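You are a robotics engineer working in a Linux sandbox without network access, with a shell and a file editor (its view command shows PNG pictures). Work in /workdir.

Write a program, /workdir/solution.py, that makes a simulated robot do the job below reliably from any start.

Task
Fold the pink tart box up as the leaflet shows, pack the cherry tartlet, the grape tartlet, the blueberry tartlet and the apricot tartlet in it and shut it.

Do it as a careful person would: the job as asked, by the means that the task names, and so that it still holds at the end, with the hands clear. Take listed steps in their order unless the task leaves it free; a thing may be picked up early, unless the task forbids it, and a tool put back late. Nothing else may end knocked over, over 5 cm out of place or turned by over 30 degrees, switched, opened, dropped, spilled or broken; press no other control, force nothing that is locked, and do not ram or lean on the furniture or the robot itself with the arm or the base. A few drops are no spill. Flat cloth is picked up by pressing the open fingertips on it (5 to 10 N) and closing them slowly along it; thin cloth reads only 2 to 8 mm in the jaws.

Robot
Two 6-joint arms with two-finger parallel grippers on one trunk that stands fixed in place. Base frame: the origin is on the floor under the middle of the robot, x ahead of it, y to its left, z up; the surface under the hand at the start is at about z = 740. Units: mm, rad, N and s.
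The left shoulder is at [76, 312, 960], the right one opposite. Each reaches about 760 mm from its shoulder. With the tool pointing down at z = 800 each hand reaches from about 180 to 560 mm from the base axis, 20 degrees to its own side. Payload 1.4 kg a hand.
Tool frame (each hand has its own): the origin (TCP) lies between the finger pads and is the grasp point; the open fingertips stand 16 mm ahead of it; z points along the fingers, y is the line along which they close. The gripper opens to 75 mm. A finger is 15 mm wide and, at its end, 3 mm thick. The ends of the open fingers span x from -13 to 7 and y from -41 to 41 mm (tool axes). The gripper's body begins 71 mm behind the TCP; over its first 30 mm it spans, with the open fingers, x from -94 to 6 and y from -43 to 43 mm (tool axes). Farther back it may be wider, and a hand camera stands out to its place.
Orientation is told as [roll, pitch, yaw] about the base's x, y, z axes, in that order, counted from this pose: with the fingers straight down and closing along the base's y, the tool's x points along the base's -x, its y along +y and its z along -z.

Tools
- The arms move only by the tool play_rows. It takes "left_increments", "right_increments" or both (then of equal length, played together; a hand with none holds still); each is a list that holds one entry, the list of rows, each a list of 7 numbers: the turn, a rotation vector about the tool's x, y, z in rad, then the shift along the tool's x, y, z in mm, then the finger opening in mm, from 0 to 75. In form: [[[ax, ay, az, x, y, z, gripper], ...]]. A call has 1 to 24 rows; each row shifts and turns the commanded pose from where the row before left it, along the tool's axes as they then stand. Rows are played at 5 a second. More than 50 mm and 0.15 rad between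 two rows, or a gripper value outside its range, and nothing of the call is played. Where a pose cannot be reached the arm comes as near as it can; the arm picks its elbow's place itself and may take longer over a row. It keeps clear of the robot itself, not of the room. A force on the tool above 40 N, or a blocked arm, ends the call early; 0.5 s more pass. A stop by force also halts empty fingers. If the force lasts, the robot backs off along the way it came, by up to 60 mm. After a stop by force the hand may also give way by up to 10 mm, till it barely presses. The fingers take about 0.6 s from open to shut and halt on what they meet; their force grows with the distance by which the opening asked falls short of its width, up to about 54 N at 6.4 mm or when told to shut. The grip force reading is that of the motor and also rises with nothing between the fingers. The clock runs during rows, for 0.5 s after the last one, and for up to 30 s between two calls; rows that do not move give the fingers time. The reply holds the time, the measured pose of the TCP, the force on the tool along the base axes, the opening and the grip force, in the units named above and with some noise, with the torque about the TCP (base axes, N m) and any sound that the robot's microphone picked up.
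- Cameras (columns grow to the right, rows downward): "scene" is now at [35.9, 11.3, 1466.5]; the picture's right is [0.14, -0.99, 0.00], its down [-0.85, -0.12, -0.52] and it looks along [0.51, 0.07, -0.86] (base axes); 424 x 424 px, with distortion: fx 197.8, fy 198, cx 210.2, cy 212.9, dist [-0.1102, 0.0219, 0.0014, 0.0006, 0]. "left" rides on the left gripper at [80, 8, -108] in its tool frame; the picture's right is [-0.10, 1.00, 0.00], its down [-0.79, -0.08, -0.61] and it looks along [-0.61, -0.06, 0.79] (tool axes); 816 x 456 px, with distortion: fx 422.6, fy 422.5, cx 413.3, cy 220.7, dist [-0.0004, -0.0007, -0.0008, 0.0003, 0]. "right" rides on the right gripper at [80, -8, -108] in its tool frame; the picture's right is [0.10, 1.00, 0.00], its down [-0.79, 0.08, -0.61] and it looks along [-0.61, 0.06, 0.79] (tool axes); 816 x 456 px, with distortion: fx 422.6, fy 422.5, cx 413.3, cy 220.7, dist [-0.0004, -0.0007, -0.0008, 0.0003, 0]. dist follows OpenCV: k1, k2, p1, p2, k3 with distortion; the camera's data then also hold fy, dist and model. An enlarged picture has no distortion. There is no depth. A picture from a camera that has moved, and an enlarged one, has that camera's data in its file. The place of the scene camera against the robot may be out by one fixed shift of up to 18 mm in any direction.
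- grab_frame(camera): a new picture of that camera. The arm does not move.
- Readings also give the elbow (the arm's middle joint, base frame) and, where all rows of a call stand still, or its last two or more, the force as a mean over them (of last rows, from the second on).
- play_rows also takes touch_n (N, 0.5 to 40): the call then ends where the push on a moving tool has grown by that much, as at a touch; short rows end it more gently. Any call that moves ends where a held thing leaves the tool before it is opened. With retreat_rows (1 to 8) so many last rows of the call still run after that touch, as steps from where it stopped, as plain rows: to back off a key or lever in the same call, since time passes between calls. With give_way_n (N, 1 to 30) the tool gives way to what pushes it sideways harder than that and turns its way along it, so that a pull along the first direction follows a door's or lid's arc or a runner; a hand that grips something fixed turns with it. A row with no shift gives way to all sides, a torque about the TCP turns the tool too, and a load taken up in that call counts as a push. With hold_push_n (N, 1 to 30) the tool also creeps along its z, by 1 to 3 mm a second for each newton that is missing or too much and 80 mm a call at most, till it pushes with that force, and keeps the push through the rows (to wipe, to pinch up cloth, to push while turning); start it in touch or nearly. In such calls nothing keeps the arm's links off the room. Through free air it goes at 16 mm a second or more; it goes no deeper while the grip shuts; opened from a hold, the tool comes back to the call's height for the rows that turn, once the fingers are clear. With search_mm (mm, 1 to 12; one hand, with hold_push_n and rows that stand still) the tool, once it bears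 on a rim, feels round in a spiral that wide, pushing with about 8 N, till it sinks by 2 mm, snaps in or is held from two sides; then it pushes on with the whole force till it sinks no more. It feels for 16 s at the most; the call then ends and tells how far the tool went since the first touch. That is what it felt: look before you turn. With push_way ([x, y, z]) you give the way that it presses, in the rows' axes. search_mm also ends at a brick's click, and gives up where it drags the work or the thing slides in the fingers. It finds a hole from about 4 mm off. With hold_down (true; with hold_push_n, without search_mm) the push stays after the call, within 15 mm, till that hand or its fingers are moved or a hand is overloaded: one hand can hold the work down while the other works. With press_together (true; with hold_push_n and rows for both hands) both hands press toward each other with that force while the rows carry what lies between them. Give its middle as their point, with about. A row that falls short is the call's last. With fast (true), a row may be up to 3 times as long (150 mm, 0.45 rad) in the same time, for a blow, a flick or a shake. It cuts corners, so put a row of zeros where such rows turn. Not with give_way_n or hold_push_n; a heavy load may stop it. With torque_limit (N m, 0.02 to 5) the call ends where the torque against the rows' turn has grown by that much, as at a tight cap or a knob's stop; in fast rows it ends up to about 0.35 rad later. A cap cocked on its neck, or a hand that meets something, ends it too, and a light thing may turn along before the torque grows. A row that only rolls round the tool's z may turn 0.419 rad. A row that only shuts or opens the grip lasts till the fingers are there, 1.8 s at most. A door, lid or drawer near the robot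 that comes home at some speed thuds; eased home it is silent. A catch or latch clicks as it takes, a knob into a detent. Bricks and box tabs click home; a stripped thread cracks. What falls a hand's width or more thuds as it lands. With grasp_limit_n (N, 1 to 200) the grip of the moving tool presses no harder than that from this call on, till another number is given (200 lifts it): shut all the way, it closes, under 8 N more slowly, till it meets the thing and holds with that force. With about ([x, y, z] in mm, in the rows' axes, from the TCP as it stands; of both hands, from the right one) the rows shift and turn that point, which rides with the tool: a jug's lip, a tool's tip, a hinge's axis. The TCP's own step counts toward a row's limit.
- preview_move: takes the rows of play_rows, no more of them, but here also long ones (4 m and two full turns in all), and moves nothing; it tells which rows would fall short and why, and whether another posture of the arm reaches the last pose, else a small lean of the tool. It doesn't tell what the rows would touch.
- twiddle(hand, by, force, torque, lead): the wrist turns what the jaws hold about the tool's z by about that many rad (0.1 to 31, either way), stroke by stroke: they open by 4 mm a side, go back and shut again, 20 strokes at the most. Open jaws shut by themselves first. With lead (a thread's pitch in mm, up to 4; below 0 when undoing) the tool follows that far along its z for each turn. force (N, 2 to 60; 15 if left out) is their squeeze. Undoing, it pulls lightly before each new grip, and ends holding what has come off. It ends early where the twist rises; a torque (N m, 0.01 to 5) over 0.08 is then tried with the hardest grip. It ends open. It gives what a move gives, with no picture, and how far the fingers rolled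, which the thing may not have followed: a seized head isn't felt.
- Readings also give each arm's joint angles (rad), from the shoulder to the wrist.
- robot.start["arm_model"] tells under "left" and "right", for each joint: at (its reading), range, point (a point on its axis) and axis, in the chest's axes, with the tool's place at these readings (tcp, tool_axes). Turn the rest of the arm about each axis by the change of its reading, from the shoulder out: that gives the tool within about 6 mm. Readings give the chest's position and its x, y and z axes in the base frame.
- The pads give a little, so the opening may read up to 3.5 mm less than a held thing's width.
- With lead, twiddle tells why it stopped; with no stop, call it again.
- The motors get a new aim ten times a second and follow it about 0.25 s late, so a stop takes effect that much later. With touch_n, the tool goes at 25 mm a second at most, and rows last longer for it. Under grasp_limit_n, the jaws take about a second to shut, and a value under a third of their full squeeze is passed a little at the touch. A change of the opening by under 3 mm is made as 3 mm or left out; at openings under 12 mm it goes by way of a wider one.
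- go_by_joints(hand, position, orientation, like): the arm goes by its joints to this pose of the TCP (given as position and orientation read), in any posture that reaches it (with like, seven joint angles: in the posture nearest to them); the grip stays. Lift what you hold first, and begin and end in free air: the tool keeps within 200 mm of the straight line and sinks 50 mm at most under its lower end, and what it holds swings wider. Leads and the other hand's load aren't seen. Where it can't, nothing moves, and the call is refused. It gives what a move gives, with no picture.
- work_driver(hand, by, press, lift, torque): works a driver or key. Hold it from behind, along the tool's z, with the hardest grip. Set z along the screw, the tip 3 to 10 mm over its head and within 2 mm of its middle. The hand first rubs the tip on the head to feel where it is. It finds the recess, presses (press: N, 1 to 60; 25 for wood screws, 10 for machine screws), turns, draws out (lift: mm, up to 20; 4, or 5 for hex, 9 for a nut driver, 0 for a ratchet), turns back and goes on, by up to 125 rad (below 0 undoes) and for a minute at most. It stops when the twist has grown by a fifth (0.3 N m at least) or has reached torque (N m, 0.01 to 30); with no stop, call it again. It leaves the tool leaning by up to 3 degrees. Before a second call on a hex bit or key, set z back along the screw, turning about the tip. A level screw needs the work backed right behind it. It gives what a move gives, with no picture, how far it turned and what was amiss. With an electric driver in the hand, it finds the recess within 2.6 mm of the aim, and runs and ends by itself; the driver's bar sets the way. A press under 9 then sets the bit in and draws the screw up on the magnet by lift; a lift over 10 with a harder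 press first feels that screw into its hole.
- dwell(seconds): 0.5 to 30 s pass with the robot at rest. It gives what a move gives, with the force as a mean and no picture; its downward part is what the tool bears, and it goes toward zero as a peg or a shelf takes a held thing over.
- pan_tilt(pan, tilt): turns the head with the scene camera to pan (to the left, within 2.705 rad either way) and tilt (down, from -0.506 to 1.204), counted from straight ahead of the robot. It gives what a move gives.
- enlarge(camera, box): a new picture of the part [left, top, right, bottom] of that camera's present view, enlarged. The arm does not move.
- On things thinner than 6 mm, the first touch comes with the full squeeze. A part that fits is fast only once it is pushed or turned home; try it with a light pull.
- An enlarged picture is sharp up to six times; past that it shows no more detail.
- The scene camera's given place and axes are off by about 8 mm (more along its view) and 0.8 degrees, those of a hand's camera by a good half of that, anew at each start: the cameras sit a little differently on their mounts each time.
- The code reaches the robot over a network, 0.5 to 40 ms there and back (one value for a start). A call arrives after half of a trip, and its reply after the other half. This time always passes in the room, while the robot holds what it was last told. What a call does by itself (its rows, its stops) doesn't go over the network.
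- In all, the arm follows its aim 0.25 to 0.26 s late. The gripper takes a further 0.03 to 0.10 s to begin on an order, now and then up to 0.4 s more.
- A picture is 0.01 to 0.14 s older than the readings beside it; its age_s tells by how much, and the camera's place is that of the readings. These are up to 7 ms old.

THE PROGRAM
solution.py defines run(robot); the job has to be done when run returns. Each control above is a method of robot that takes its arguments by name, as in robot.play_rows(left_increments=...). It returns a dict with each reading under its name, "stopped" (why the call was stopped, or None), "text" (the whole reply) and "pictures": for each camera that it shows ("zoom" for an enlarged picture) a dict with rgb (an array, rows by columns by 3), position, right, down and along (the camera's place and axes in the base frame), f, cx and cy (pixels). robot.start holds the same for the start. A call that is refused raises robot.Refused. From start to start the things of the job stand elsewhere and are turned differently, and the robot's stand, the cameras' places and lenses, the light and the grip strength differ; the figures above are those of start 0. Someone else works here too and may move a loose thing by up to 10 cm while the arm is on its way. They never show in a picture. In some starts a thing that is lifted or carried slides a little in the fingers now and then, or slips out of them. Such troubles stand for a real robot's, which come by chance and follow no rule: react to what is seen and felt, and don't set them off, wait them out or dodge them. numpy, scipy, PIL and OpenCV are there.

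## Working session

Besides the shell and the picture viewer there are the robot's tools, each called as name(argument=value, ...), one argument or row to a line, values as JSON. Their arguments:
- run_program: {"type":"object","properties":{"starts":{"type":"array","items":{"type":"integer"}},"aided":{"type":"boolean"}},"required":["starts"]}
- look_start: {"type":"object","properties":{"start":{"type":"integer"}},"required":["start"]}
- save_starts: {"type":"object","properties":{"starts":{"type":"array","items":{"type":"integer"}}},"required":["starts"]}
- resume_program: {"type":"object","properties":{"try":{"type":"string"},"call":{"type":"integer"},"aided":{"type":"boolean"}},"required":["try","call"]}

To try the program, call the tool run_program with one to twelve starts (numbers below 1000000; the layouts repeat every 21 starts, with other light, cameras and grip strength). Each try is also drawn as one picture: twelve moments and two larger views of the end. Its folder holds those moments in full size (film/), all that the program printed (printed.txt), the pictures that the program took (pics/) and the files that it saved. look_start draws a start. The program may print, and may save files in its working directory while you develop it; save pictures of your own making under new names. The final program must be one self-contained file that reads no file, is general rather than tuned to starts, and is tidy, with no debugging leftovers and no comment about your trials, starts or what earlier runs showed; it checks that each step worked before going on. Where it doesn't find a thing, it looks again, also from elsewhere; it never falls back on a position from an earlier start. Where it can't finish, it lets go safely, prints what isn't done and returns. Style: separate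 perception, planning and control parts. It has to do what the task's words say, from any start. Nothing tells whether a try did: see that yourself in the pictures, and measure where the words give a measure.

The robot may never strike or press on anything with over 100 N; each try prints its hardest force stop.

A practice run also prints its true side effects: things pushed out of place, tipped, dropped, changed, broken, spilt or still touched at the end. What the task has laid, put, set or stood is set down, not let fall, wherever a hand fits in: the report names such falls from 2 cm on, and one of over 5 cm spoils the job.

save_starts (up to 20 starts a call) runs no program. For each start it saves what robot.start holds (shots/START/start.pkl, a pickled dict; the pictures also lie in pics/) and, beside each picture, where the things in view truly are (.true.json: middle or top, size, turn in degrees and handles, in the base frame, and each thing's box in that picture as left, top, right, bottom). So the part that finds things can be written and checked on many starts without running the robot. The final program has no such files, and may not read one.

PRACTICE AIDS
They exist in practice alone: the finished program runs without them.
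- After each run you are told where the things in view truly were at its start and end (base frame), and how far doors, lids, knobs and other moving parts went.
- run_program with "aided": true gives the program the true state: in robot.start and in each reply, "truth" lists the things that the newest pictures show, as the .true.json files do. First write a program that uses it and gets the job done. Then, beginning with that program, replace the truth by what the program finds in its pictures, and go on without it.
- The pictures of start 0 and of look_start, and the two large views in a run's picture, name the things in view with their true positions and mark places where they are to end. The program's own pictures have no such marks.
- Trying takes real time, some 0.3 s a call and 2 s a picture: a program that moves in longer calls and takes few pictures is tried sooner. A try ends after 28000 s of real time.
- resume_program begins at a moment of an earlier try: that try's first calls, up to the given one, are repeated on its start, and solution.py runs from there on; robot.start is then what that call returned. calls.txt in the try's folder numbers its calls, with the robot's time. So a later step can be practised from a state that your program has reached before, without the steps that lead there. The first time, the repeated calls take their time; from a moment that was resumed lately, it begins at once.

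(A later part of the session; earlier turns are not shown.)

View /workdir/tmp/a.png

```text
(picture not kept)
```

```bash
cd /workdir && cat src/d_control.py
```

```text
# ======================================================================================
# Control
# ======================================================================================

STIFFNESS = vec(80, 80, 80, 10, 10, 10)
BACKLASH = vec(0.0033, 0.0012, 0.0005, 0.0015, 0.0024, 0.0022)
SLUGGISH = vec(0, 0, 0, 0.5, 0.5, 0.5)
MOST_LAG, MOST_LAG_TURN = 88.0, 0.28
ROW_TIME = 0.2
FELL_SHORT = "as far as the arm can"
RESERVE = vec(0.08, 0.08, 0.4, 0.08, 0.08, 0.08)


class Arm:
    """What is known of one arm: its readings, its commanded posture and its joints' friction."""

    def __init__(self, start, hand):
        self.hand, self.chain = hand, Chain(start, hand)
        self.ahead = vec(0.005, 0.019, 0.008, 0.012, 0.0145, 0.012)
        self.astern = -vec(0.005, 0.025, 0.018, 0.014, 0.0145, 0.012)
        self.command = self.chain.zero.copy()
        self.lead, self.push, self.trim = np.zeros((3, 6))
        self.read(start)
        self.goal, self.grip, self.unsure = self.q.copy(), min(WIDEST, self.opening), False

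    def read(self, reply):
        rotation = Rotation.from_euler("xyz", reply[f"{self.hand}_orientation"]).as_matrix() @ POINTING_DOWN
        rough = vec(*reply[f"{self.hand}_joint angles"])[Chain.USED]
        self.motors = self.chain.solve(pose(rotation, reply[f"{self.hand}_position"]), rough)[0]
        self.strain = self.command - self.motors
        self.q = self.motors - BACKLASH * self.leaning(self.strain)
        self.opening, self.grip_force = reply[f"{self.hand}_opening"], reply[f"{self.hand}_grip_force"]
        self.force = vec(*reply[f"{self.hand}_contact_force"])

    def leaning(self, strain):
        return np.clip((2 * strain - self.ahead - self.astern) / (0.7 * (self.ahead - self.astern)), -1, 1)

    def strain_for(self, q, push, trim=0.0):
        """By how much the joints must be strained to push, kept below what the robot takes for a blocked arm."""
        return (self.chain.torques(q, push[:3], TIP, push[3:]) / STIFFNESS + trim) / max(self.effort(q, push, trim), 1)

    def effort(self, q, push, trim=0.0):
        """How far the tool would lag behind its command in a push, as a share of the most that it may."""
        strain = self.chain.torques(q, push[:3], TIP, push[3:]) / STIFFNESS + trim
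        lag = np.linalg.inv(self.chain.forward(q)) @ self.chain.forward(q + strain)
        return max(np.linalg.norm(lag[:3, 3]) / MOST_LAG, np.linalg.norm(turn_of(lag[:3, :3])) / MOST_LAG_TURN)

    def command_for(self, goal, push, following):
        """The posture to command so that the arm, trailing by its friction, comes to the goal and pushes."""
        self.lead = np.clip(self.lead + 6 * (goal - self.goal), self.astern, self.ahead)
        self.goal, self.push = goal, push
        goal = goal + SLUGGISH * (following - goal)
        return goal + self.lead + BACKLASH * self.leaning(self.lead) + self.strain_for(goal, push, self.trim)

    def halt(self, command):
        """Take note that a call was cut short at this commanded posture."""
        self.command, self.goal = command.copy(), self.q.copy()
        self.lead, self.push, self.trim = np.zeros((3, 6))

    def correct(self, before):
        """After a short move from a posture: take as load what the joints' strain has beyond friction and the push.

        Returns the force of that load.
        """
        spare = self.strain - self.strain_for(self.goal, self.push)
        moved = self.q - before
        lead = np.clip(spare - self.trim, self.astern, self.ahead)
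        lead += 0.7 * (np.where(moved > 0, self.ahead, self.astern) - lead) * (np.abs(moved) > 0.002)
        self.trim = spare - lead
        self.lead, self.goal = np.clip(lead + 4 * (self.goal - self.q), self.astern, self.ahead), self.q.copy()
        levers = np.array([self.chain.torques(self.q, axis) for axis in np.eye(3)]).T
        return np.linalg.lstsq(levers / np.sqrt(STIFFNESS)[:, None], self.trim * np.sqrt(STIFFNESS), rcond=None)[0]

    def learn_friction(self, moved):
        """After a move in free air, in which each joint last went by moved."""
        for bound, going in ((self.ahead, moved > 0.008), (self.astern, moved < -0.008)):
            going &= np.abs(self.strain - bound) < 0.015
            bound[going] += 0.2 * (self.strain - bound)[going]
        self.ahead, self.astern = np.maximum(self.ahead, 0.002), np.minimum(self.astern, -0.002)

    def rows_to(self, command, opening, pieces):
        """Rows for play_rows that take the commanded pose to that of the given posture."""
        before, after, rows = self.chain.forward(self.command), self.chain.forward(command), []
        rotation = turn_of(before[:3, :3].T @ after[:3, :3]) / pieces
        shift = (after[:3, 3] - before[:3, 3]) / pieces
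        for k in range(pieces):
            along_tool = shift @ before[:3, :3] @ turn(k * rotation)
            rows.append([*rotation.tolist(), *along_tool.tolist(), float(np.clip(opening, 0, WIDEST))])
        self.command, self.grip = command, opening
        return rows

    def pieces_to(self, command):
        step = np.linalg.inv(self.chain.forward(self.command)) @ self.chain.forward(command)
        return int(max(np.linalg.norm(step[:3, 3]) / 48, np.linalg.norm(turn_of(step[:3, :3])) / 0.145)) + 1


class Motion:
    """Moves both arms through true poses."""

    def __init__(self, robot):
        self.robot, self.clicks = robot, 0
        self.arms = {hand: Arm(robot.start, hand) for hand in HANDS}
        self.tracker = Tracker({hand: arm.chain for hand, arm in self.arms.items()})

    def call(self, control, **arguments):
        try:
            reply = getattr(self.robot, control)(**arguments)
        except self.robot.Refused as refusal:
            raise Failed(f"the robot refused a move ({refusal})") from None
        for hand, arm in self.arms.items():
            arm.read(reply)
            if reply.get("stopped"):
                arm.command = arm.motors.copy()
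                arm.read(reply)
            arm.unsure |= any(key.startswith(hand) and FELL_SHORT in key for key in reply)
        self.clicks += str(reply.get("heard")).count("click")
        return reply

    def tool(self, hand):
        """Where the tool truly is."""
        return self.tracker.links(hand, self.arms[hand].q)[0]

    def aim(self, hand):
        """Where the tool was last sent."""
        return self.tracker.links(hand, self.arms[hand].goal)[0]

    def posture(self, hand, tool, near=None):
        """Joint angles for a true pose, or None where the arm cannot get there."""
        chain = self.arms[hand].chain
        q, miss = self.tracker.solve(hand, tool, chain.guess(tool) if near is None else near)
        if near is None:
            q, miss = self.tracker.solve(hand, tool, (q + np.pi) % (2 * np.pi) - np.pi)
        return q if miss < 1 and chain.margin(q) > 0.04 else None

    def jump(self, hand, q):
        """Go to a posture by the robot's own planner, which also makes the commanded pose known."""
        arm = self.arms[hand]
        goal = arm.chain.forward(q)
        reply = self.call("go_by_joints", hand=hand, position=goal[:3, 3].tolist(), like=np.insert(q, 2, 0).tolist(),
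                          orientation=Rotation.from_matrix(goal[:3, :3] @ POINTING_DOWN).as_euler("xyz").tolist())
        arm.command, arm.unsure = q.copy(), False
        arm.read(reply)
        arm.goal, arm.lead, arm.push, arm.trim = arm.q.copy(), arm.strain.copy(), np.zeros(6), np.zeros(6)

    def regain(self, hand):
        """In free air: make the commanded pose known again, if the robot has changed it."""
        if self.arms[hand].unsure:
            self.jump(hand, self.arms[hand].goal)

    def end_of(self, hand, track):
        arm = self.arms[hand]
        return track[-1] if track else (arm.goal, arm.push, arm.grip)

    def track_of(self, hand, steps, after=()):
        """Posture, push and opening for each row of straight moves through the steps."""
        track = list(after)
        q, push, opening = self.end_of(hand, track)
        tool = self.tracker.links(hand, q)[0]
        for step in steps:
            lead = pose(position=step.point)
            way = max(np.linalg.norm(apply(step.tool, step.point) - apply(tool, step.point)),
                      180 * np.linalg.norm(turn_of(tool[:3, :3].T @ step.tool[:3, :3])))
            count = max(step.rows, int(np.ceil(way / (step.speed * ROW_TIME) - 0.2)))
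            opening = opening if step.opening is None else step.opening
            for share in np.arange(1, count + 1) / count:
                q = self.posture(hand, blend(tool @ lead, step.tool @ lead, share) @ np.linalg.inv(lead), q)
                if q is None:
                    raise Failed(f"the {hand} arm cannot reach {np.round(step.tool[:3, 3])}")
                track.append((q, push + share * (step.push - push), opening))
            tool, push = step.tool, step.push
        return track

    def swing_of(self, hand, q, opening=None, after=()):
        """The track of a move by the joints, easing off at its end."""
        chain, (first, _, grip) = self.arms[hand].chain, self.end_of(hand, after)
        way = np.linalg.norm(chain.forward(q)[:3, 3] - chain.forward(first)[:3, 3])
        count = int(max(way / 32, np.abs(q - first).max() / 0.11)) + 2
        shares = 1 - (1 - np.arange(1, count + 1) / count) ** 1.3
        opening = grip if opening is None else opening
        return [*after, *((first + share * (q - first), np.zeros(6), opening) for share in shares)]

    def rise_of(self, hand, q, heights):
        """Postures with the fingertips that far above their place at q; the hand turns where a joint runs out."""
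        chain, first, postures = self.arms[hand].chain, self.tracker.links(hand, q)[0], []
        bounds = chain.low + RESERVE, chain.high - 0.08

        def misfit(joints, height):
            tool = self.tracker.links(hand, joints)[0]
            return np.r_[(apply(tool, TIP) - apply(first, TIP) - height * EZ) * (1, 1, 4),
                         20 * turn_of(first[:3, :3].T @ tool[:3, :3])]

        for height in heights:
            q = least_squares(misfit, np.clip(q, *bounds), bounds=bounds, method="dogbox", xtol=1e-4, args=[height]).x
            postures.append(q)
        return postures

    def get_clear(self, hand, opening):
        """From wherever a move has ended: ease off, open, and rise."""
        arm, heights = self.arms[hand], (2, 4, 6, 12, 25, 40, 60, 80)
        postures = self.rise_of(hand, arm.q, heights)
        track = [(q, arm.push * max(0.0, 1 - height / 6), opening) for q, height in zip(postures, heights)]
        with contextlib.suppress(Failed):
            self.play({hand: track}, grasp_limit_n=200)
        with contextlib.suppress(Failed):
            self.jump(hand, postures[-1])

    def sink(self, hand, height):
        """Slowly take the fingertips straight down to a height."""
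        arm, way = self.arms[hand], max(apply(self.tool(hand), TIP)[2] - height, 1)
        postures = self.rise_of(hand, arm.q, -np.linspace(0, way, int(way / 6) + 2))
        self.play({hand: [(q, np.zeros(6), arm.grip) for q in postures]})

    def travel(self, hand, tool, opening=None, clear=75.0):
        """Go to a pose through free air, crossing with the fingertips at least that high over the table."""
        def rise(q):
            place = self.tracker.links(hand, q)[0]
            lacking = TABLE + clear - min(apply(place, TIP + s * EY * WIDEST / 2)[2] for s in (1, -1))
            return self.rise_of(hand, q, np.linspace(0, lacking, int(lacking / 18) + 2)[1:]) if lacking > 4 else []

        arm, goal = self.arms[hand], self.posture(hand, tool)
        if goal is None:
            raise Failed(f"the {hand} arm cannot reach {np.round(tool[:3, 3])}")
        self.regain(hand)
        descent = [goal, *rise(goal)][::-1]
        track = self.swing_of(hand, descent[0], opening, [(q, np.zeros(6), arm.grip) for q in rise(arm.goal)])
        self.play({hand: track + [(q, *track[-1][1:]) for q in descent[1:]]}, free=True)

    def play(self, tracks, free=False, trimmed=(), again=3, **options):
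        """Play the hands' tracks together.

        free tells that they touch nothing; trimmed hands go on making up for their load.
        The robot stops when card slides out from between the jaws: then the rest is played, that many times.
        """
        length = max(len(track) for track in tracks.values())
        rows = {hand: [] for hand in tracks}
        moved = {hand: np.zeros(6) for hand in tracks}
        commands, places = [], []
        for k in range(length):
            due = {}
            for hand, track in tracks.items():
                arm = self.arms[hand]
                q, push, opening = track[min(k, len(track) - 1)]
                if k < len(track):
                    moved[hand] = q - arm.goal
                if hand not in trimmed:
                    arm.trim = arm.trim * (1 - 1 / max(min(length, 3) - k, 1))
                command = arm.command_for(q, push, track[min(k + 1, len(track) - 1)][0])
                due[hand] = np.clip(command, arm.chain.low + 0.02, arm.chain.high - 0.02), opening
            pieces = max(self.arms[hand].pieces_to(due[hand][0]) for hand in due)
            for hand in due:
                rows[hand] += self.arms[hand].rows_to(*due[hand], pieces)
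            commands += [{hand: due[hand][0] for hand in due}] * pieces
            places += [k] * pieces
        for first in range(0, len(commands), 24):
            increments = {f"{hand}_increments": [rows[hand][first:first + 24]] for hand in rows}
            reply = self.call("play_rows", **increments, **options)
            why = reply["stopped"] or next((reply[key] for key in reply if FELL_SHORT in key), None)
            if why:
                number = re.search(r"row (\d+)", why)
                row = min(first + (int(number.group(1)) if number else 24), len(commands)) - 1
                for hand in rows:
                    self.arms[hand].halt(self.arms[hand].motors if reply["stopped"] else commands[row][hand])
                for hand in set(HANDS) - set(rows) if reply["stopped"] else ():
                    self.press_again(hand)
                if "left the tool" not in why or not again:
                    raise Failed(f"a move was cut short ({why})")
                rest = {hand: track[min(places[row], len(track) - 1):] for hand, track in tracks.items()}
                return self.play(rest, again=again - 1, **options)
        if free:
            for hand in tracks:
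                self.arms[hand].learn_friction(moved[hand])

    def press_again(self, hand):
        """A stop takes the push from an idle arm too: give it back."""
        arm = self.arms[hand]
        track = [(arm.goal, share * arm.push, arm.grip) for share in (0.5, 1, 1)]
        arm.halt(arm.motors)
        if track[-1][1].any():
            self.play({hand: track})

    def move(self, hand, *steps, **options):
        self.play({hand: self.track_of(hand, steps)}, **options)

    def squeeze(self, hand, opening, force=200, rows=3):
        """Work the jaws alone."""
        self.arms[hand].grip = opening
        increments = {f"{hand}_increments": [[[0.0] * 6 + [opening]] * rows]}
        if self.call("play_rows", **increments, grasp_limit_n=force)["stopped"]:
            for either in HANDS:
                self.press_again(either)

    def follow(self, hand, steps, most, within=np.inf, **options):
        """Go through the steps one by one, making up after each for what resists.

        Returns the steps that were reached, to within that distance, with no more than that much extra force.
        """
        arm = self.arms[hand]
        for count, step in enumerate(steps):
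            for _ in range(5):
                before = arm.q
                self.move(hand, step, trimmed=[hand], **options)
                if np.linalg.norm(arm.correct(before)) > most:
                    return steps[:count]
                if np.linalg.norm(apply(self.tool(hand), step.point) - apply(step.tool, step.point)) < within:
                    break
        return steps

    def follow_both(self, pairs, most, within):
        """Like follow, through pairs of steps for the left and the right hand; the extra force is kept to the most."""
        for pair in pairs:
            for _ in range(4):
                before = {hand: self.arms[hand].q for hand in HANDS}
                self.play({hand: self.track_of(hand, [step]) for hand, step in zip(HANDS, pair)}, trimmed=HANDS)
                for hand, arm in self.arms.items():
                    load = np.linalg.norm(arm.correct(before[hand]))
                    arm.trim *= most / max(load, most)
                if all(np.linalg.norm(apply(self.tool(hand), TIP) - apply(step.tool, TIP)) < within
                       for hand, step in zip(HANDS, pair)):
                    break

    def retrace(self, hand, steps, **options):
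        """Go back through steps, pushing no more."""
        self.move(hand, *(Step(step.tool, step.opening, speed=120) for step in steps[::-1]), **options)

    def settle(self, hand, tool, within=1.2, tries=4):
        """In free air: bring the fingertips to within that distance of where the pose has them."""
        arm = self.arms[hand]
        for attempt in range(tries + 1):
            miss = np.linalg.norm(apply(tool, TIP) - apply(self.tool(hand), TIP))
            goal = self.posture(hand, tool, arm.q)
            if miss < within or attempt == tries or goal is None:
                return miss
            error = goal - arm.q
            lever = np.abs(arm.chain.torques(arm.q, unit(apply(tool, TIP) - apply(self.tool(hand), TIP)))) * 1000
            going = np.abs(error) * np.maximum(lever, 100) > 0.4
            slack = np.where(error > 0, np.maximum(arm.ahead, arm.strain), np.minimum(arm.astern, arm.strain))
            arm.lead = np.where(going, slack, arm.strain)
            command = np.where(going, goal + slack + BACKLASH * np.sign(error), arm.command)
            arm.goal = goal
            self.call("play_rows", **{f"{hand}_increments": [arm.rows_to(command, arm.grip, arm.pieces_to(command))]})
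```

```bash
cd /workdir && cat src/c_planning.py | sed -n 1,260p
```

```text
# ======================================================================================
# Planning
# ======================================================================================

CREASE_STRENGTH = 1.2e-3
WIDEST = 75.0
LEVEL, SLIDING = -0.03, 0.92


class Step:
    """A waypoint: the tool's true pose, the opening, the force to push with, and the speed (mm/s) to get there."""

    def __init__(self, tool, opening=None, push=(0, 0, 0), speed=100.0, rows=1, point=TIP, twist=(0, 0, 0)):
        self.tool, self.opening, self.speed, self.rows, self.point = tool, opening, speed, rows, point
        self.push = np.r_[push, twist + cross(tool[:3, :3] @ (point - TIP), vec(*push)) / 1000]


def pointing(frame, place, z, x, point=TIP):
    """The pose that has a point of the tool at a place, with the tool's axes as given, all in a frame."""
    rotation = axes(z, x)
    return frame @ pose(rotation, np.asarray(place, float) - rotation @ point)


def subdivided(stages, pieces):
    """The rows of a table, with each gap between them cut into that many pieces."""
    places = np.linspace(0, len(stages) - 1, (len(stages) - 1) * pieces + 1)
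    return np.array([np.interp(places, range(len(stages)), column) for column in stages.T]).T


def rest_after(bend):
    """The angle to which a crease springs back from a bend."""
    return 0.6 * max(bend - 0.3, 0.0)


def bend_for(rest):
    return min(rest / 0.6 + 0.3, np.pi)


def crease_moment(crease, bend, rest):
    """N m that hold a crease at a bend."""
    length = np.linalg.norm(PANELS[crease].outline[0] - PANELS[crease].outline[-1])
    return CREASE_STRENGTH * length * np.clip((bend - rest) / (bend_for(rest) - rest), 0, 1)


def in_steps(openings, first):
    """Openings changed only by steps that the gripper makes."""
    made = []
    for opening in openings:
        if abs(opening - first) > 1.5:
            first += np.sign(opening - first) * max(abs(opening - first), 3.1)
        first = float(np.clip(first, 0, WIDEST))
        made.append(first)
    return made


def widest_foot(width, rest):
    """How far inside a crease one fingertip can stand while the other clears the panel's edge."""
    return min(WIDEST - 4.5 - width * np.cos(rest) - CARD / 2 * np.sin(rest), width + 7)


def plan_tilt(width, rest, foot, steepest):
    """Rows of (tilt, opening) of a hand that lifts a low panel whose edge sticks to the pad."""
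    tilts = np.linspace(LEVEL, min(steepest, 0.64), 5)[1:]
    slants = np.arcsin(np.minimum((width * np.sin(rest) + foot * np.sin(tilts) - 2 * tilts) / width, 1))
    return [(tilt, foot * np.cos(tilt) + width * np.cos(slant)) for tilt, slant in zip(tilts, slants) if slant < 1.15]


def plan_fold(width, rest, foot, bend, steepest, highest):
    """Rows of (tilt, opening, angle of the panel, lever) that fold a raised panel towards the foot, up to a bend.

    At first the panel's edge sticks to the pad and the hand tilts with it, up to the steepest tilt.  Once the panel
    stands steeply enough to the pad, it slides up it until the two lie flush, at the highest tilt at most;
    from there on the fingertip presses its face.
    """
    hinge, tilt, rows = vec(foot, -CARD / 2), LEVEL, []
    height, freed = width * np.sin(rest) - 0.5, None
    for angle in np.arange(rest, bend, 0.01):
        along, normal = vec(np.cos(angle), np.sin(angle)), vec(np.sin(angle), -np.cos(angle))
        edge = point = hinge + width * along + CARD / 2 * normal
        if freed is None and angle - tilt > (SLIDING + 0.1 if tilt < steepest else SLIDING):
            freed = angle, tilt
            peak = max(tilt, np.arcsin(min(0.6 * width / foot, np.sin(highest))))
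        if freed is None:
            if tilt >= steepest:
                break
            tilt = np.arctan2(edge[1], edge[0]) - np.arcsin((height - 2 * (angle - rest)) / np.linalg.norm(edge))
            lever = width
        elif angle < np.pi / 2 + peak:
            tilt, lever = np.interp(angle, [freed[0], np.pi / 2 + peak], [freed[1], peak]), width
        else:
            lever = foot * np.sin(peak)
            point = hinge + lever * along + CARD / 2 * normal
            tilt = np.arctan2(point[1], point[0])
            if (edge - CARD * normal) @ unit(point) < 1:
                break
        rows.append((tilt, point @ [np.cos(tilt), np.sin(tilt)], angle, lever))
    chosen = rows[:1]
    for row in rows:
        closed, bent = chosen[-1][1] - row[1], row[2] - chosen[-1][2]
        if closed > 3.1 and bent > 0.1 or bent > 0.3 or row is rows[-1]:
            chosen.append(row)
    return chosen


class Pinch:
    """Poses of a hand astride a crease: x runs outwards from the crease, z up from the table.

    The foot is the fingertip that stands inside the crease; a tilt raises the other one.
    """

    def __init__(self, poses, crease, along, side):
        panel = PANELS[crease]
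        origin = panel.pivot * [1, 1, 0] + np.abs(panel.axis) * along
        self.frame, self.side = poses[panel.parent] @ pose(axes(EZ, cross(EZ, panel.axis)), origin), side

    def foot(self, opening):
        return TIP - self.side * EY * opening / 2

    def tool(self, tilt, opening, x, z):
        return pointing(self.frame, (x, 0, z), (np.sin(tilt), 0, -np.cos(tilt)), self.side * EY, self.foot(opening))

    def step(self, tilt, opening, x, z=3.5, press=0.0, moment=0.0, grip=None, speed=300.0, rows=1, outwards=0.0):
        """grip is the opening asked for, where that is not the one expected."""
        return Step(self.tool(tilt, opening, x, z), opening if grip is None else grip,
                    outwards * self.frame[:3, 0] - press * EZ, speed, rows,
                    self.foot(opening), -moment * self.frame[:3, 1])


def leaning(forwards, sideways=0.0, roll=0.0):
    """The hand's turn in box axes when it leans towards the front wall and towards the robot."""
    return turn(-EX * forwards) @ turn(-EY * sideways) @ turn(EZ * roll) @ POINTING_DOWN


def finger_points(opening, sides=(1, -1)):
    """Points along the edges of the fingers."""
    z = np.arange(-62, 15.1, 1.0)
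    back = np.interp(z, (-62, -35, 0, 12.3, 15), (-60, -42.2, -19.3, -8.7, -7))
    thick = np.interp(z, (-62, -10, 15), (27, 6.4, 2.2))
    return np.vstack([np.c_[x + 0 * z, side * (opening / 2 + y + 0 * z), z]
                      for side in sides for x in (6.5, back) for y in (0, thick)])


def hand_points():
    """Points along the edges of the shut fingers and of the gripper's body."""
    return np.vstack([finger_points(0), [(x, y, z) for x in (-94, 6) for y in (-43, 43) for z in range(-130, -70)]])


def touching(poses, name, spot, rotation, points, tip=TIP, gap=0.0):
    """The tool's pose with its tip over a spot of a panel's outer face, and the fingers that far from the face."""
    tool = pose(rotation, apply(poses[name], (*spot, 0)) - rotation @ tip)
    local = apply(np.linalg.inv(poses[name]) @ tool, points)
    depth = local[PANELS[name].outside(local) < 0, 2].max()
    return pose(position=-poses[name][:3, 2] * (depth + gap)) @ tool


def astride(box, side, angle, along, height, lean, way):
    """The pose of a hand whose jaws stand either side of a side wall that is at an angle.

    The hand leans towards the front wall; way tells whether its camera is on that side (1) or not (-1).
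    """
    outward = np.sign(PANELS[side].middle[0]) * EX
    return pointing(fold(box, {side: angle})[side], (HALF_WIDTH + height) * outward + (0, along, CARD / 2),
                    -np.cos(lean) * outward - np.sin(lean) * EY, way * EY)


def plan_ear(box, angles, ear, rotation, bend):
    """Steps that bring the shut fingers down outside an ear, that push it round, and that let it spring back."""
    panel, rest, radius = PANELS[ear], angles[ear], 42.0
    spot = np.sign(panel.middle) * (HALF_WIDTH + 24, 83.5 + radius)

    def step(angle, gap=0.0, pushing=False):
        poses = fold(box, {**angles, ear: angle})
        tool = touching(poses, ear, spot, box[:3, :3] @ rotation, finger_points(0), gap=gap)
        force = crease_moment(ear, angle, rest) * 1000 / radius if pushing else 0.0
        return Step(tool, 0, force * poses[ear][:3, 2], speed=70)

    first, back = step(rest, 9), max(rest, rest_after(bend))
    last = step(back, 5)
    return ([Step(pose(position=EZ * 50) @ first.tool, 0), first],
            [step(angle, pushing=True) for angle in np.linspace(rest, bend, 11)],
            [*(step(angle) for angle in np.linspace(bend, back, 5)[1:-1]), last,
             Step(pose(position=EZ * 50) @ last.tool)])


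def plan_sweep(box, angles, side, rotation, bend):
    """Steps in which the shut fingers push a side wall round its crease from its rest to a bend."""
    rest, lever, steps = angles[side], 37.0, []
    spot = np.sign(PANELS[side].middle[0]) * (HALF_WIDTH + lever), -20
    for angle in np.linspace(rest, bend, int(abs(bend - rest) * lever / 9) + 2):
        poses = fold(box, {**angles, side: angle})
        tool = touching(poses, side, spot, box[:3, :3] @ rotation, finger_points(0))
        tool[2, 3] += max(TABLE + 3.5 - apply(tool, TIP)[2], 0)
        steps.append(Step(tool, 0, crease_moment(side, angle, rest) * 1000 / lever * poses[side][:3, 2], speed=70))
    return steps


def plan_raise(box, angles, bend):
    """Steps in which the shut fingers come in under the inner wall's end and lift the front wall by it."""
    rest, steps = angles["front"], []
    for share in np.linspace(0, 1, 12):
        wall, curl = max(rest, 0.27) + share * (bend - max(rest, 0.27)), min(0.08 + 0.5 * share, 0.2)
        poses = fold(box, {"front": wall, "rim": angles["rim"] + curl, "inner": angles["inner"] + curl})
        tool = touching(poses, "inner", (-45, 175 + 4 * share), box[:3, :3] @ leaning(0.82), finger_points(0))
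        steps.append(Step(tool, 0, crease_moment("front", wall, rest) * 1000 / 95 * poses["front"][:3, 2], 70))
    entry = pose(position=box[:3, 1] * 14) @ steps[0].tool
    return [Step(entry @ pose(position=-40 * EZ), 0, speed=60), Step(entry, 0, speed=50), *steps]


def plan_roll(box, angles):
    """Steps that push the front wall up and roll the inner wall over, with the other finger behind the front wall."""
    front, doubled = angles["front"], angles["rim"] + angles["inner"]

    def step(wall, bend, tilt, lever):
        rim = min(max(0.55 * bend, bend - 0.5), 1.71)
        poses = fold(np.eye(4), {"front": wall, "rim": rim, "inner": bend - rim})
        rotation = leaning(tilt, 0.4 * np.clip(bend - 1.2, 0, 1))
        tip = apply(touching(poses, "inner", (0, 142.5 + lever), rotation, finger_points(0, [-1])), TIP)
        inward = crease_moment("inner", bend / 2, doubled / 2) * 1000 / (lever + 4) * poses["inner"][:3, 2]
        outside = (apply(poses["front"], np.linspace((0, HALF_LENGTH, 0), (0, 137, 0))) - tip) @ rotation
        needed = outside[outside[:, 2] < 0, 1].max(initial=30 * (wall < 1.5))
        opening = min(needed + np.interp(bend, (1.5, 2), (5, 2)), 60)
        lacking = crease_moment("front", wall, front) * 1000 - cross(tip - PANELS["front"].pivot, inward)[0]
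        finger = TIP - EY * opening / 2
        return Step(box @ pose(rotation, tip - rotation @ finger), opening,
                    box[:3, :3] @ (inward + poses["front"][:3, 2] * max(lacking, 0) / 45), 70, 1, finger)

    stages = np.array([(0, 0, 62, 32), (66, 42, 62, 32), (80, 50, 58, 32), (88, 66, 47, 32), (89, 88, 31, 33),
                       (88, 110, 16, 36), (88, 130, 5, 40), (89, 154, 0, 41)], float)
    stages[:, :3] = np.maximum(np.radians(stages[:, :3]), (front, doubled, 0))
    steps = [step(*stage) for stage in subdivided(stages, 2)]
    for planned, opening in zip(steps, in_steps([planned.opening for planned in steps], steps[0].opening)):
        planned.opening = opening
    return [Step(steps[0].tool @ pose(position=-25 * EZ), steps[0].opening), *steps]


def plan_carry(box, angles, back, lid):
    """Steps of a hand that holds the far wing by its corner, which turns in the jaws, and swings the lid up."""
    steps = []
    for share in np.linspace(0, 1, 15):
        state = {**angles, "back": angles["back"] + share * (back - angles["back"]),
                 "lid": angles["lid"] + share * (lid - angles["lid"])}
        wing = fold(box, state)["far wing"]
        lean = np.interp(state["back"] + state["lid"], (0.3, 1.6), (0, 0.45))
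        rotation = box[:3, :3] @ leaning(lean, 0, np.pi / 2)
        steps.append(Step(pose(rotation, apply(wing, (77 + 28, -255, CARD / 2)) - rotation @ (TIP - 9 * EZ)), speed=70))
    return steps


def plan_lower(box, angles, creased):
    """Steps in which the shut fingers push the lid: first the back wall goes home, then the lid sinks.

    They slide towards its crease all the while, so that their friction presses the box onto the table.
    A lid that is creased already would give way before the wall: there they begin close to the crease.
    """
    if creased:
        stages = [(0, 0, 16, 1.0), (1.25, 0, 20, 0.9), (1.58, 0.8, 28, 0.7), (1.58, 1.05, 55, 0.6)]
    else:
        stages = [(0, 0, 150, 0.6), (1.25, 0.1, 146, 0.7), (1.58, 0.3, 132, 0.7), (1.58, 0.75, 118, 0.6)]
```

```bash
cd /workdir && ls dev tmp/*.py | tr '\n' ' ' && cat mk.sh fin.sh && cat dev/dbg.py && cat dev/main*.py 2>/dev/null | head -80
```

```text
tmp/body.py tmp/body2.py tmp/body3.py tmp/e1.py tmp/e2.py tmp/e3.py tmp/ed.py tmp/edge.py tmp/f.py tmp/fb.py tmp/feat.py tmp/final.py tmp/fl.py tmp/fl2.py tmp/fp.py tmp/g.py tmp/g2.py tmp/g3.py tmp/grips.py tmp/h.py tmp/hot.py tmp/hot2.py tmp/hot3.py tmp/hot4.py tmp/idx.py tmp/l1.py tmp/l2.py tmp/l3.py tmp/l4.py tmp/l5.py tmp/l6.py tmp/m.py tmp/mv.py tmp/mv2.py tmp/off.py tmp/old.py tmp/p1.py tmp/p2.py tmp/p3.py tmp/p4.py tmp/p5.py tmp/packed.py tmp/pk.py tmp/r.py tmp/res.py tmp/rise.py tmp/scan.py tmp/st.py tmp/t.py tmp/t1.py tmp/t2.py tmp/v.py tmp/w.py tmp/wrap.py tmp/y.py tmp/z.py  dev: an1.py an2.py blk.py br.sh brief.py cmp.py coll.py dbg.py dry.py e.py e_grip.py e_main.py ev.py fing.py flat.py handtarts.py headtarts.py kin.py lib0.py lk.sh looks.py marg.py mont.py pin.py reach.py replay.py sheet.py strain.py tarts.py util.py x.py #!/bin/bash
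cd /workdir; cat src/[a-z]_*.py dev/dbg.py dev/e.py > solution.py; python3 solution.py; date
#!/bin/bash
cd /workdir; cat src/[a-z]_*.py > solution.py; python3 solution.py; date


# ---- development only ----
import pickle, time, os, builtins, sys, traceback
def print(*a):
    with open('out.txt','a') as f: builtins.print(*a,file=f)
TN={'near side':'right side','far side':'left side','near front ear':'right front ear','far front ear':'left front ear','near back ear':'right back ear','far back ear':'left back ear','front':'front wall','rim':'wall top','inner':'inner wall','back':'back wall','lid':'lid','flap':'lid flap','near wing':'right lid wing','far wing':'left lid wing'}
def ab(n): return ''.join(w[0] for w in n.split()).upper() if ' ' in n else n
class Log:
    def __init__(s,robot):
        s.r=robot; s.log=[]; s.start=robot.start; s.Refused=robot.Refused; s.truth={}; s.clock=0; s.n=0; s.take(robot.start); s.said={}; s.verbose=False; s.last={}
    def take(s,r):
        s.now={t['name']:t for t in r.get('truth') or []}; s.truth.update(s.now); s.clock=r.get('clock',s.clock); s.last=r
    def __getattr__(s,n):
        f=getattr(s.r,n)
        def g(**k):
            r=f(**k); s.take(r); s.n+=1
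            s.log.append((n,k,{a:b for a,b in r.items() if a not in('pictures','text')}))
            for w in r.get('text','').split('\n'):
                if len(w)<300 and re.search('sound|heard|click|thud|microphone',w): print('   SOUND',s.n,w,[a for a in r if re.search('sound|hear|click|micro',a)])
            return r
        return g
    def tart(s,k):
        t=s.truth.get(k+' tartlet'); b=s.truth.get('pink tart box')
        if not t: return ''
        return f"{t['centre']} inbox{(vec(*t['centre'])-[*b['centre'][:2],740])@turn(EZ*np.radians(b['yaw']-180))} tilt{t['tilt']}"+('' if k+' tartlet' in s.now else ' (old)')
    def ang(s,k):
        t=s.truth.get('pink tart box '+TN[k]); return t['now'] if t else np.nan
    def tr(s,full=False):
        """what changed in the truth"""
        b=s.now.get('pink tart box'); o=''
        if b:
            t=f"({b['centre'][0]:.0f},{b['centre'][1]:.0f},{b['centre'][2]-740:.0f})y{(b['yaw']%360)-180:.0f}"+(f"t{b['tilt']}" if b['tilt'] else '')
            if full or t!=s.said.get('box'): o=t+' '
            s.said['box']=t
        for k,v in TN.items():
            t=s.now.get('pink tart box '+v)
            if t and (abs(t['now']-s.said.get(k,0))>0.9 or full and abs(t['now'])>1): o+=f"{ab(k)}={t['now']:.0f} "; s.said[k]=t['now']
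        return o
def overlay(T,E,cam,source,name):
    im=np.ascontiguousarray(cam.rgb.copy())
    for p in T.edges_in_view(cam,T.panels(),E.robot_mask(cam,source),np.ones(len(PANELS),bool))[2]: cv2.circle(im,tuple(np.round(p).astype(int)),1,(0,0,255),-1)
    cv2.imwrite(name+'.jpg',im[...,::-1],[cv2.IMWRITE_JPEG_QUALITY,88])
def caller():
    for f in traceback.extract_stack()[::-1]:
        if f.name not in ('caller','play','move','follow','fit','look','look_from_head','check_mount','dplay','dfit'): return f.name
def caller2(): return traceback.extract_stack()[-4].name
def state_of(J):
    return dict(T={k:v for k,v in J.tracker.__dict__.items() if k not in('chains','see_fingers','explain')},arms={h:{k:v for k,v in a.__dict__.items() if k!='chain'} for h,a in J.arms.items()},clicks=J.motion.clicks,wide=J.eyes.wide and J.eyes.wide.__dict__,
                chains={h:a.chain.__dict__ for h,a in J.arms.items()},job={k:v for k,v in J.__dict__.items() if k not in('motion','arms','tracker','eyes','R') and not callable(v)})
def restore(J,s):
    J.tracker.__dict__.update(s['T']); J.__dict__.update(s['job']); J.motion.clicks=s.get('clicks',0)
    J.__dict__.setdefault('vacated',[])
    for h,a in J.arms.items(): a.__dict__.update(s['arms'][h]); a.chain.__dict__.update(s['chains'][h])
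    J.eyes.wide=Camera.__new__(Camera); J.eyes.wide.__dict__.update(s['wide'])
def mark(J,tag=''):
    R=J.R; pickle.dump(dict(state_of(J),n=R.n,truth=R.truth,clock=R.clock),open(f'cp{R.n}.pkl','wb')); print(f'== CP {R.n} t={R.clock:.0f} {tag} | {R.tr(True)}')
def resumed(J):
    """load the checkpoint that belongs to this moment"""
    import glob
    R=J.R
    if R.clock<1: return None
    for f in sorted(glob.glob('/workdir/runs/*/cp*.pkl'),reverse=True):
        s=pickle.load(open(f,'rb'))
        if abs(s['clock']-R.clock)<1.5 and abs(s['arms']['right']['opening']-R.start['right_opening'])<2 and np.abs(np.array(R.start['right_joint angles'])[Chain.USED]-s['arms']['right']['motors']).max()<0.012:
            restore(J,s); R.n=s['n']; R.truth={**s['truth'],**R.truth}; print('resumed',f); return s['n']
    raise SystemExit('no checkpoint '+str((R.clock,R.start['right_opening'],R.start['right_joint angles'])))
def instrument(J,R):
    J.R=R; M,E,T=J.motion,J.eyes,J.tracker; play,fit=M.play,E.fit; dry=type(R.r).__name__=='Fake'
    def dplay(tracks,free=False,**k):
        if dry: [R.r.low(T.links(h,q)[0],op,min(M.arms[h].chain.margin(q),q[2]-0.3)) for h in tracks for q,_,op in tracks[h]]
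        try: play(tracks,free,**k)
        finally:
            t=R.tr()
            if (not free and R.verbose) or ('=' in t):
                o=f'#{R.n} {caller()}'
                for h in tracks:
                    a=M.arms[h]; Bi=np.linalg.inv(T.box()); to=Bi@M.tool(h); w=a.opening
                    tips=sorted((apply(to,TIP+s*EY*w/2) for s in (1,-1)),key=lambda p:np.linalg.norm(p[:2]-[0,-100]))
                    f=lambda v:'['+' '.join(f'{x:.0f}' for x in v)+']'
                    o+=f" {h[0]}"+(f(tips[0])+f(tips[1]) if w>8 else f(apply(to,TIP)))+f" e{f(apply(to,TIP)-apply(Bi@M.aim(h),TIP))} F{f(a.force)} g{w:.0f}/{R.last.get(h+'_grip_force',0):.0f}"
                print(o,'|',t)
    def dfit(cam,source,scans=(),needed=0.5):
        K=[k for s in scans for k in s[0]]
        if dry:
            for k in K*(source!='head'): T.expect(k,DRY(k,T.angles()[k]),0.01)
            return 1
        pickle.dump(dict(state_of(J),cam=dict(cam.__dict__,rgb=cv2.imencode('.png',cam.rgb)[1]),source=source,scans=scans,truth={k:R.ang(k) for k in TN},box=R.truth.get('pink tart box')),open(f'look{R.n:04d}.pkl','wb'))
        OUT.clear(); r=fit(cam,source,scans,needed); overlay(T,E,cam,source,f'o{R.n:04d}_{source}'); b=T.get('box'); tb=R.truth.get('pink tart box'); o=max(OUT); sh=o[1]/max(o[2],1),o[1],1+any(x[3] for x in OUT)
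        if tb and sh[0]>0.85 and sh[1]>60: J.gauge=b[[0,1,5]]-vec(*tb['centre'][:2],np.radians(tb['yaw']%360-180))
        bad=' '.join(f'{ab(k)}={np.degrees(v):.0f}/{R.ang(k):.0f}'+'!'*bool(abs(np.degrees(v)-R.ang(k))>6) for k,v in T.angles().items() if k in K or abs(np.degrees(v)-R.ang(k))>4)
        e=f"err({b[0]-tb['centre'][0]:.0f},{b[1]-tb['centre'][1]:.0f},{np.degrees(b[5])-(tb['yaw']%360-180):.0f})" if tb else f'est({b[0]:.0f},{b[1]:.0f},{np.degrees(b[5]):.0f})'
        print(f'  look#{R.n} {source[0]} {sh[0]:.2f} {sh[1]}{"c"*(sh[2]-1)} {e} {bad}'+(' score' if scans else ''))
        return r
    OUT=[]; ex=T.explain
    def dex(*a):
        f,s=ex(*a); OUT.append((2*f-s-10*a[-1],f,s,a[-1])); return f,s
    T.explain=dex
    def after(obj,name,say):
        f=getattr(obj,name)
        def g(*a,**k):
            r=f(*a,**k); t=say(r,*a)
            if t: print(t)
            return r
        setattr(obj,name,g)
    mv=J.move_tartlet
    def dmv(kind,*a): J.kind=kind; return mv(kind,*a)
    J.move_tartlet=dmv
    after(M,'squeeze',lambda r,h,o,f=0,*a:caller2()=='seat_tabs' and f"squeeze {f} {M.arms[h].opening} {M.arms[h].grip_force} {R.tr()}")
    after(J,'choose_grasp',lambda r,k,g:f"  grasp {k} {r and np.round(r,2)}")
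    after(J,'take_tartlet',lambda r,k,*a:r and f"  held {M.arms['left'].opening} {M.arms['left'].grip_force} {R.tart(k)}")
    after(J,'lower_to',lambda r,*a:E.carrying and '  down '+R.tart(J.kind))
    after(J,'set_down_tartlet',lambda r,*a:'  set '+R.tart(J.kind))
    after(J,'guide_flap',lambda r,*a:f"slope {J.lid_rise():.3f} {r}")
    st=E.see_tartlets
    def dst(source,middle,span,with_box=False):
        if dry: return {k:getattr(J,'put',{}).get(k,vec(*R.truth[k+' tartlet']['centre'][:2],771)) for k in TARTLETS}
        f=st(source,middle,span,with_box)
        print(f'  tarts#{R.n} {source[0]}',*(f"{k[0]}{p.round().astype(int)}e{(p-R.truth.get(k+' tartlet',dict(centre=p))['centre']-9*EZ).round().astype(int)}" for k,p in f.items()))
        return f
    E.see_tartlets=dst
    if dry:
        sd=J.set_down_tartlet
        def dsd(goal,*a):
            J.put={**getattr(J,'put',{}),J.kind:goal()}; sd(goal,*a)
        J.set_down_tartlet=dsd
    M.play,E.fit=dplay,dfit
    if dry: T.see_fingers=lambda *a: True
    after(E,"check_mount",lambda r,h:f"  mount {h} {r} {T.get(h,"mount")[:3].round(1)}")
def DRY(k,a): return 0.7 if k=='front' else min(1.62,a*2+0.25)
def run(robot):
    np.set_printoptions(precision=2,suppress=True,linewidth=200)
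    R=Log(robot); J=Job(R); instrument(J,R)
    try: exp(J,resumed(J))
    except Failed as e:
        print('FAILED',e,[f.name+':'+str(f.lineno) for f in traceback.extract_tb(e.__traceback__)][1:]); 
        if type(robot).__name__=='Fake': raise
    finally: pickle.dump(R.log,open('log.pkl','wb')); print('END',R.n,R.clock,R.tr(True))
```

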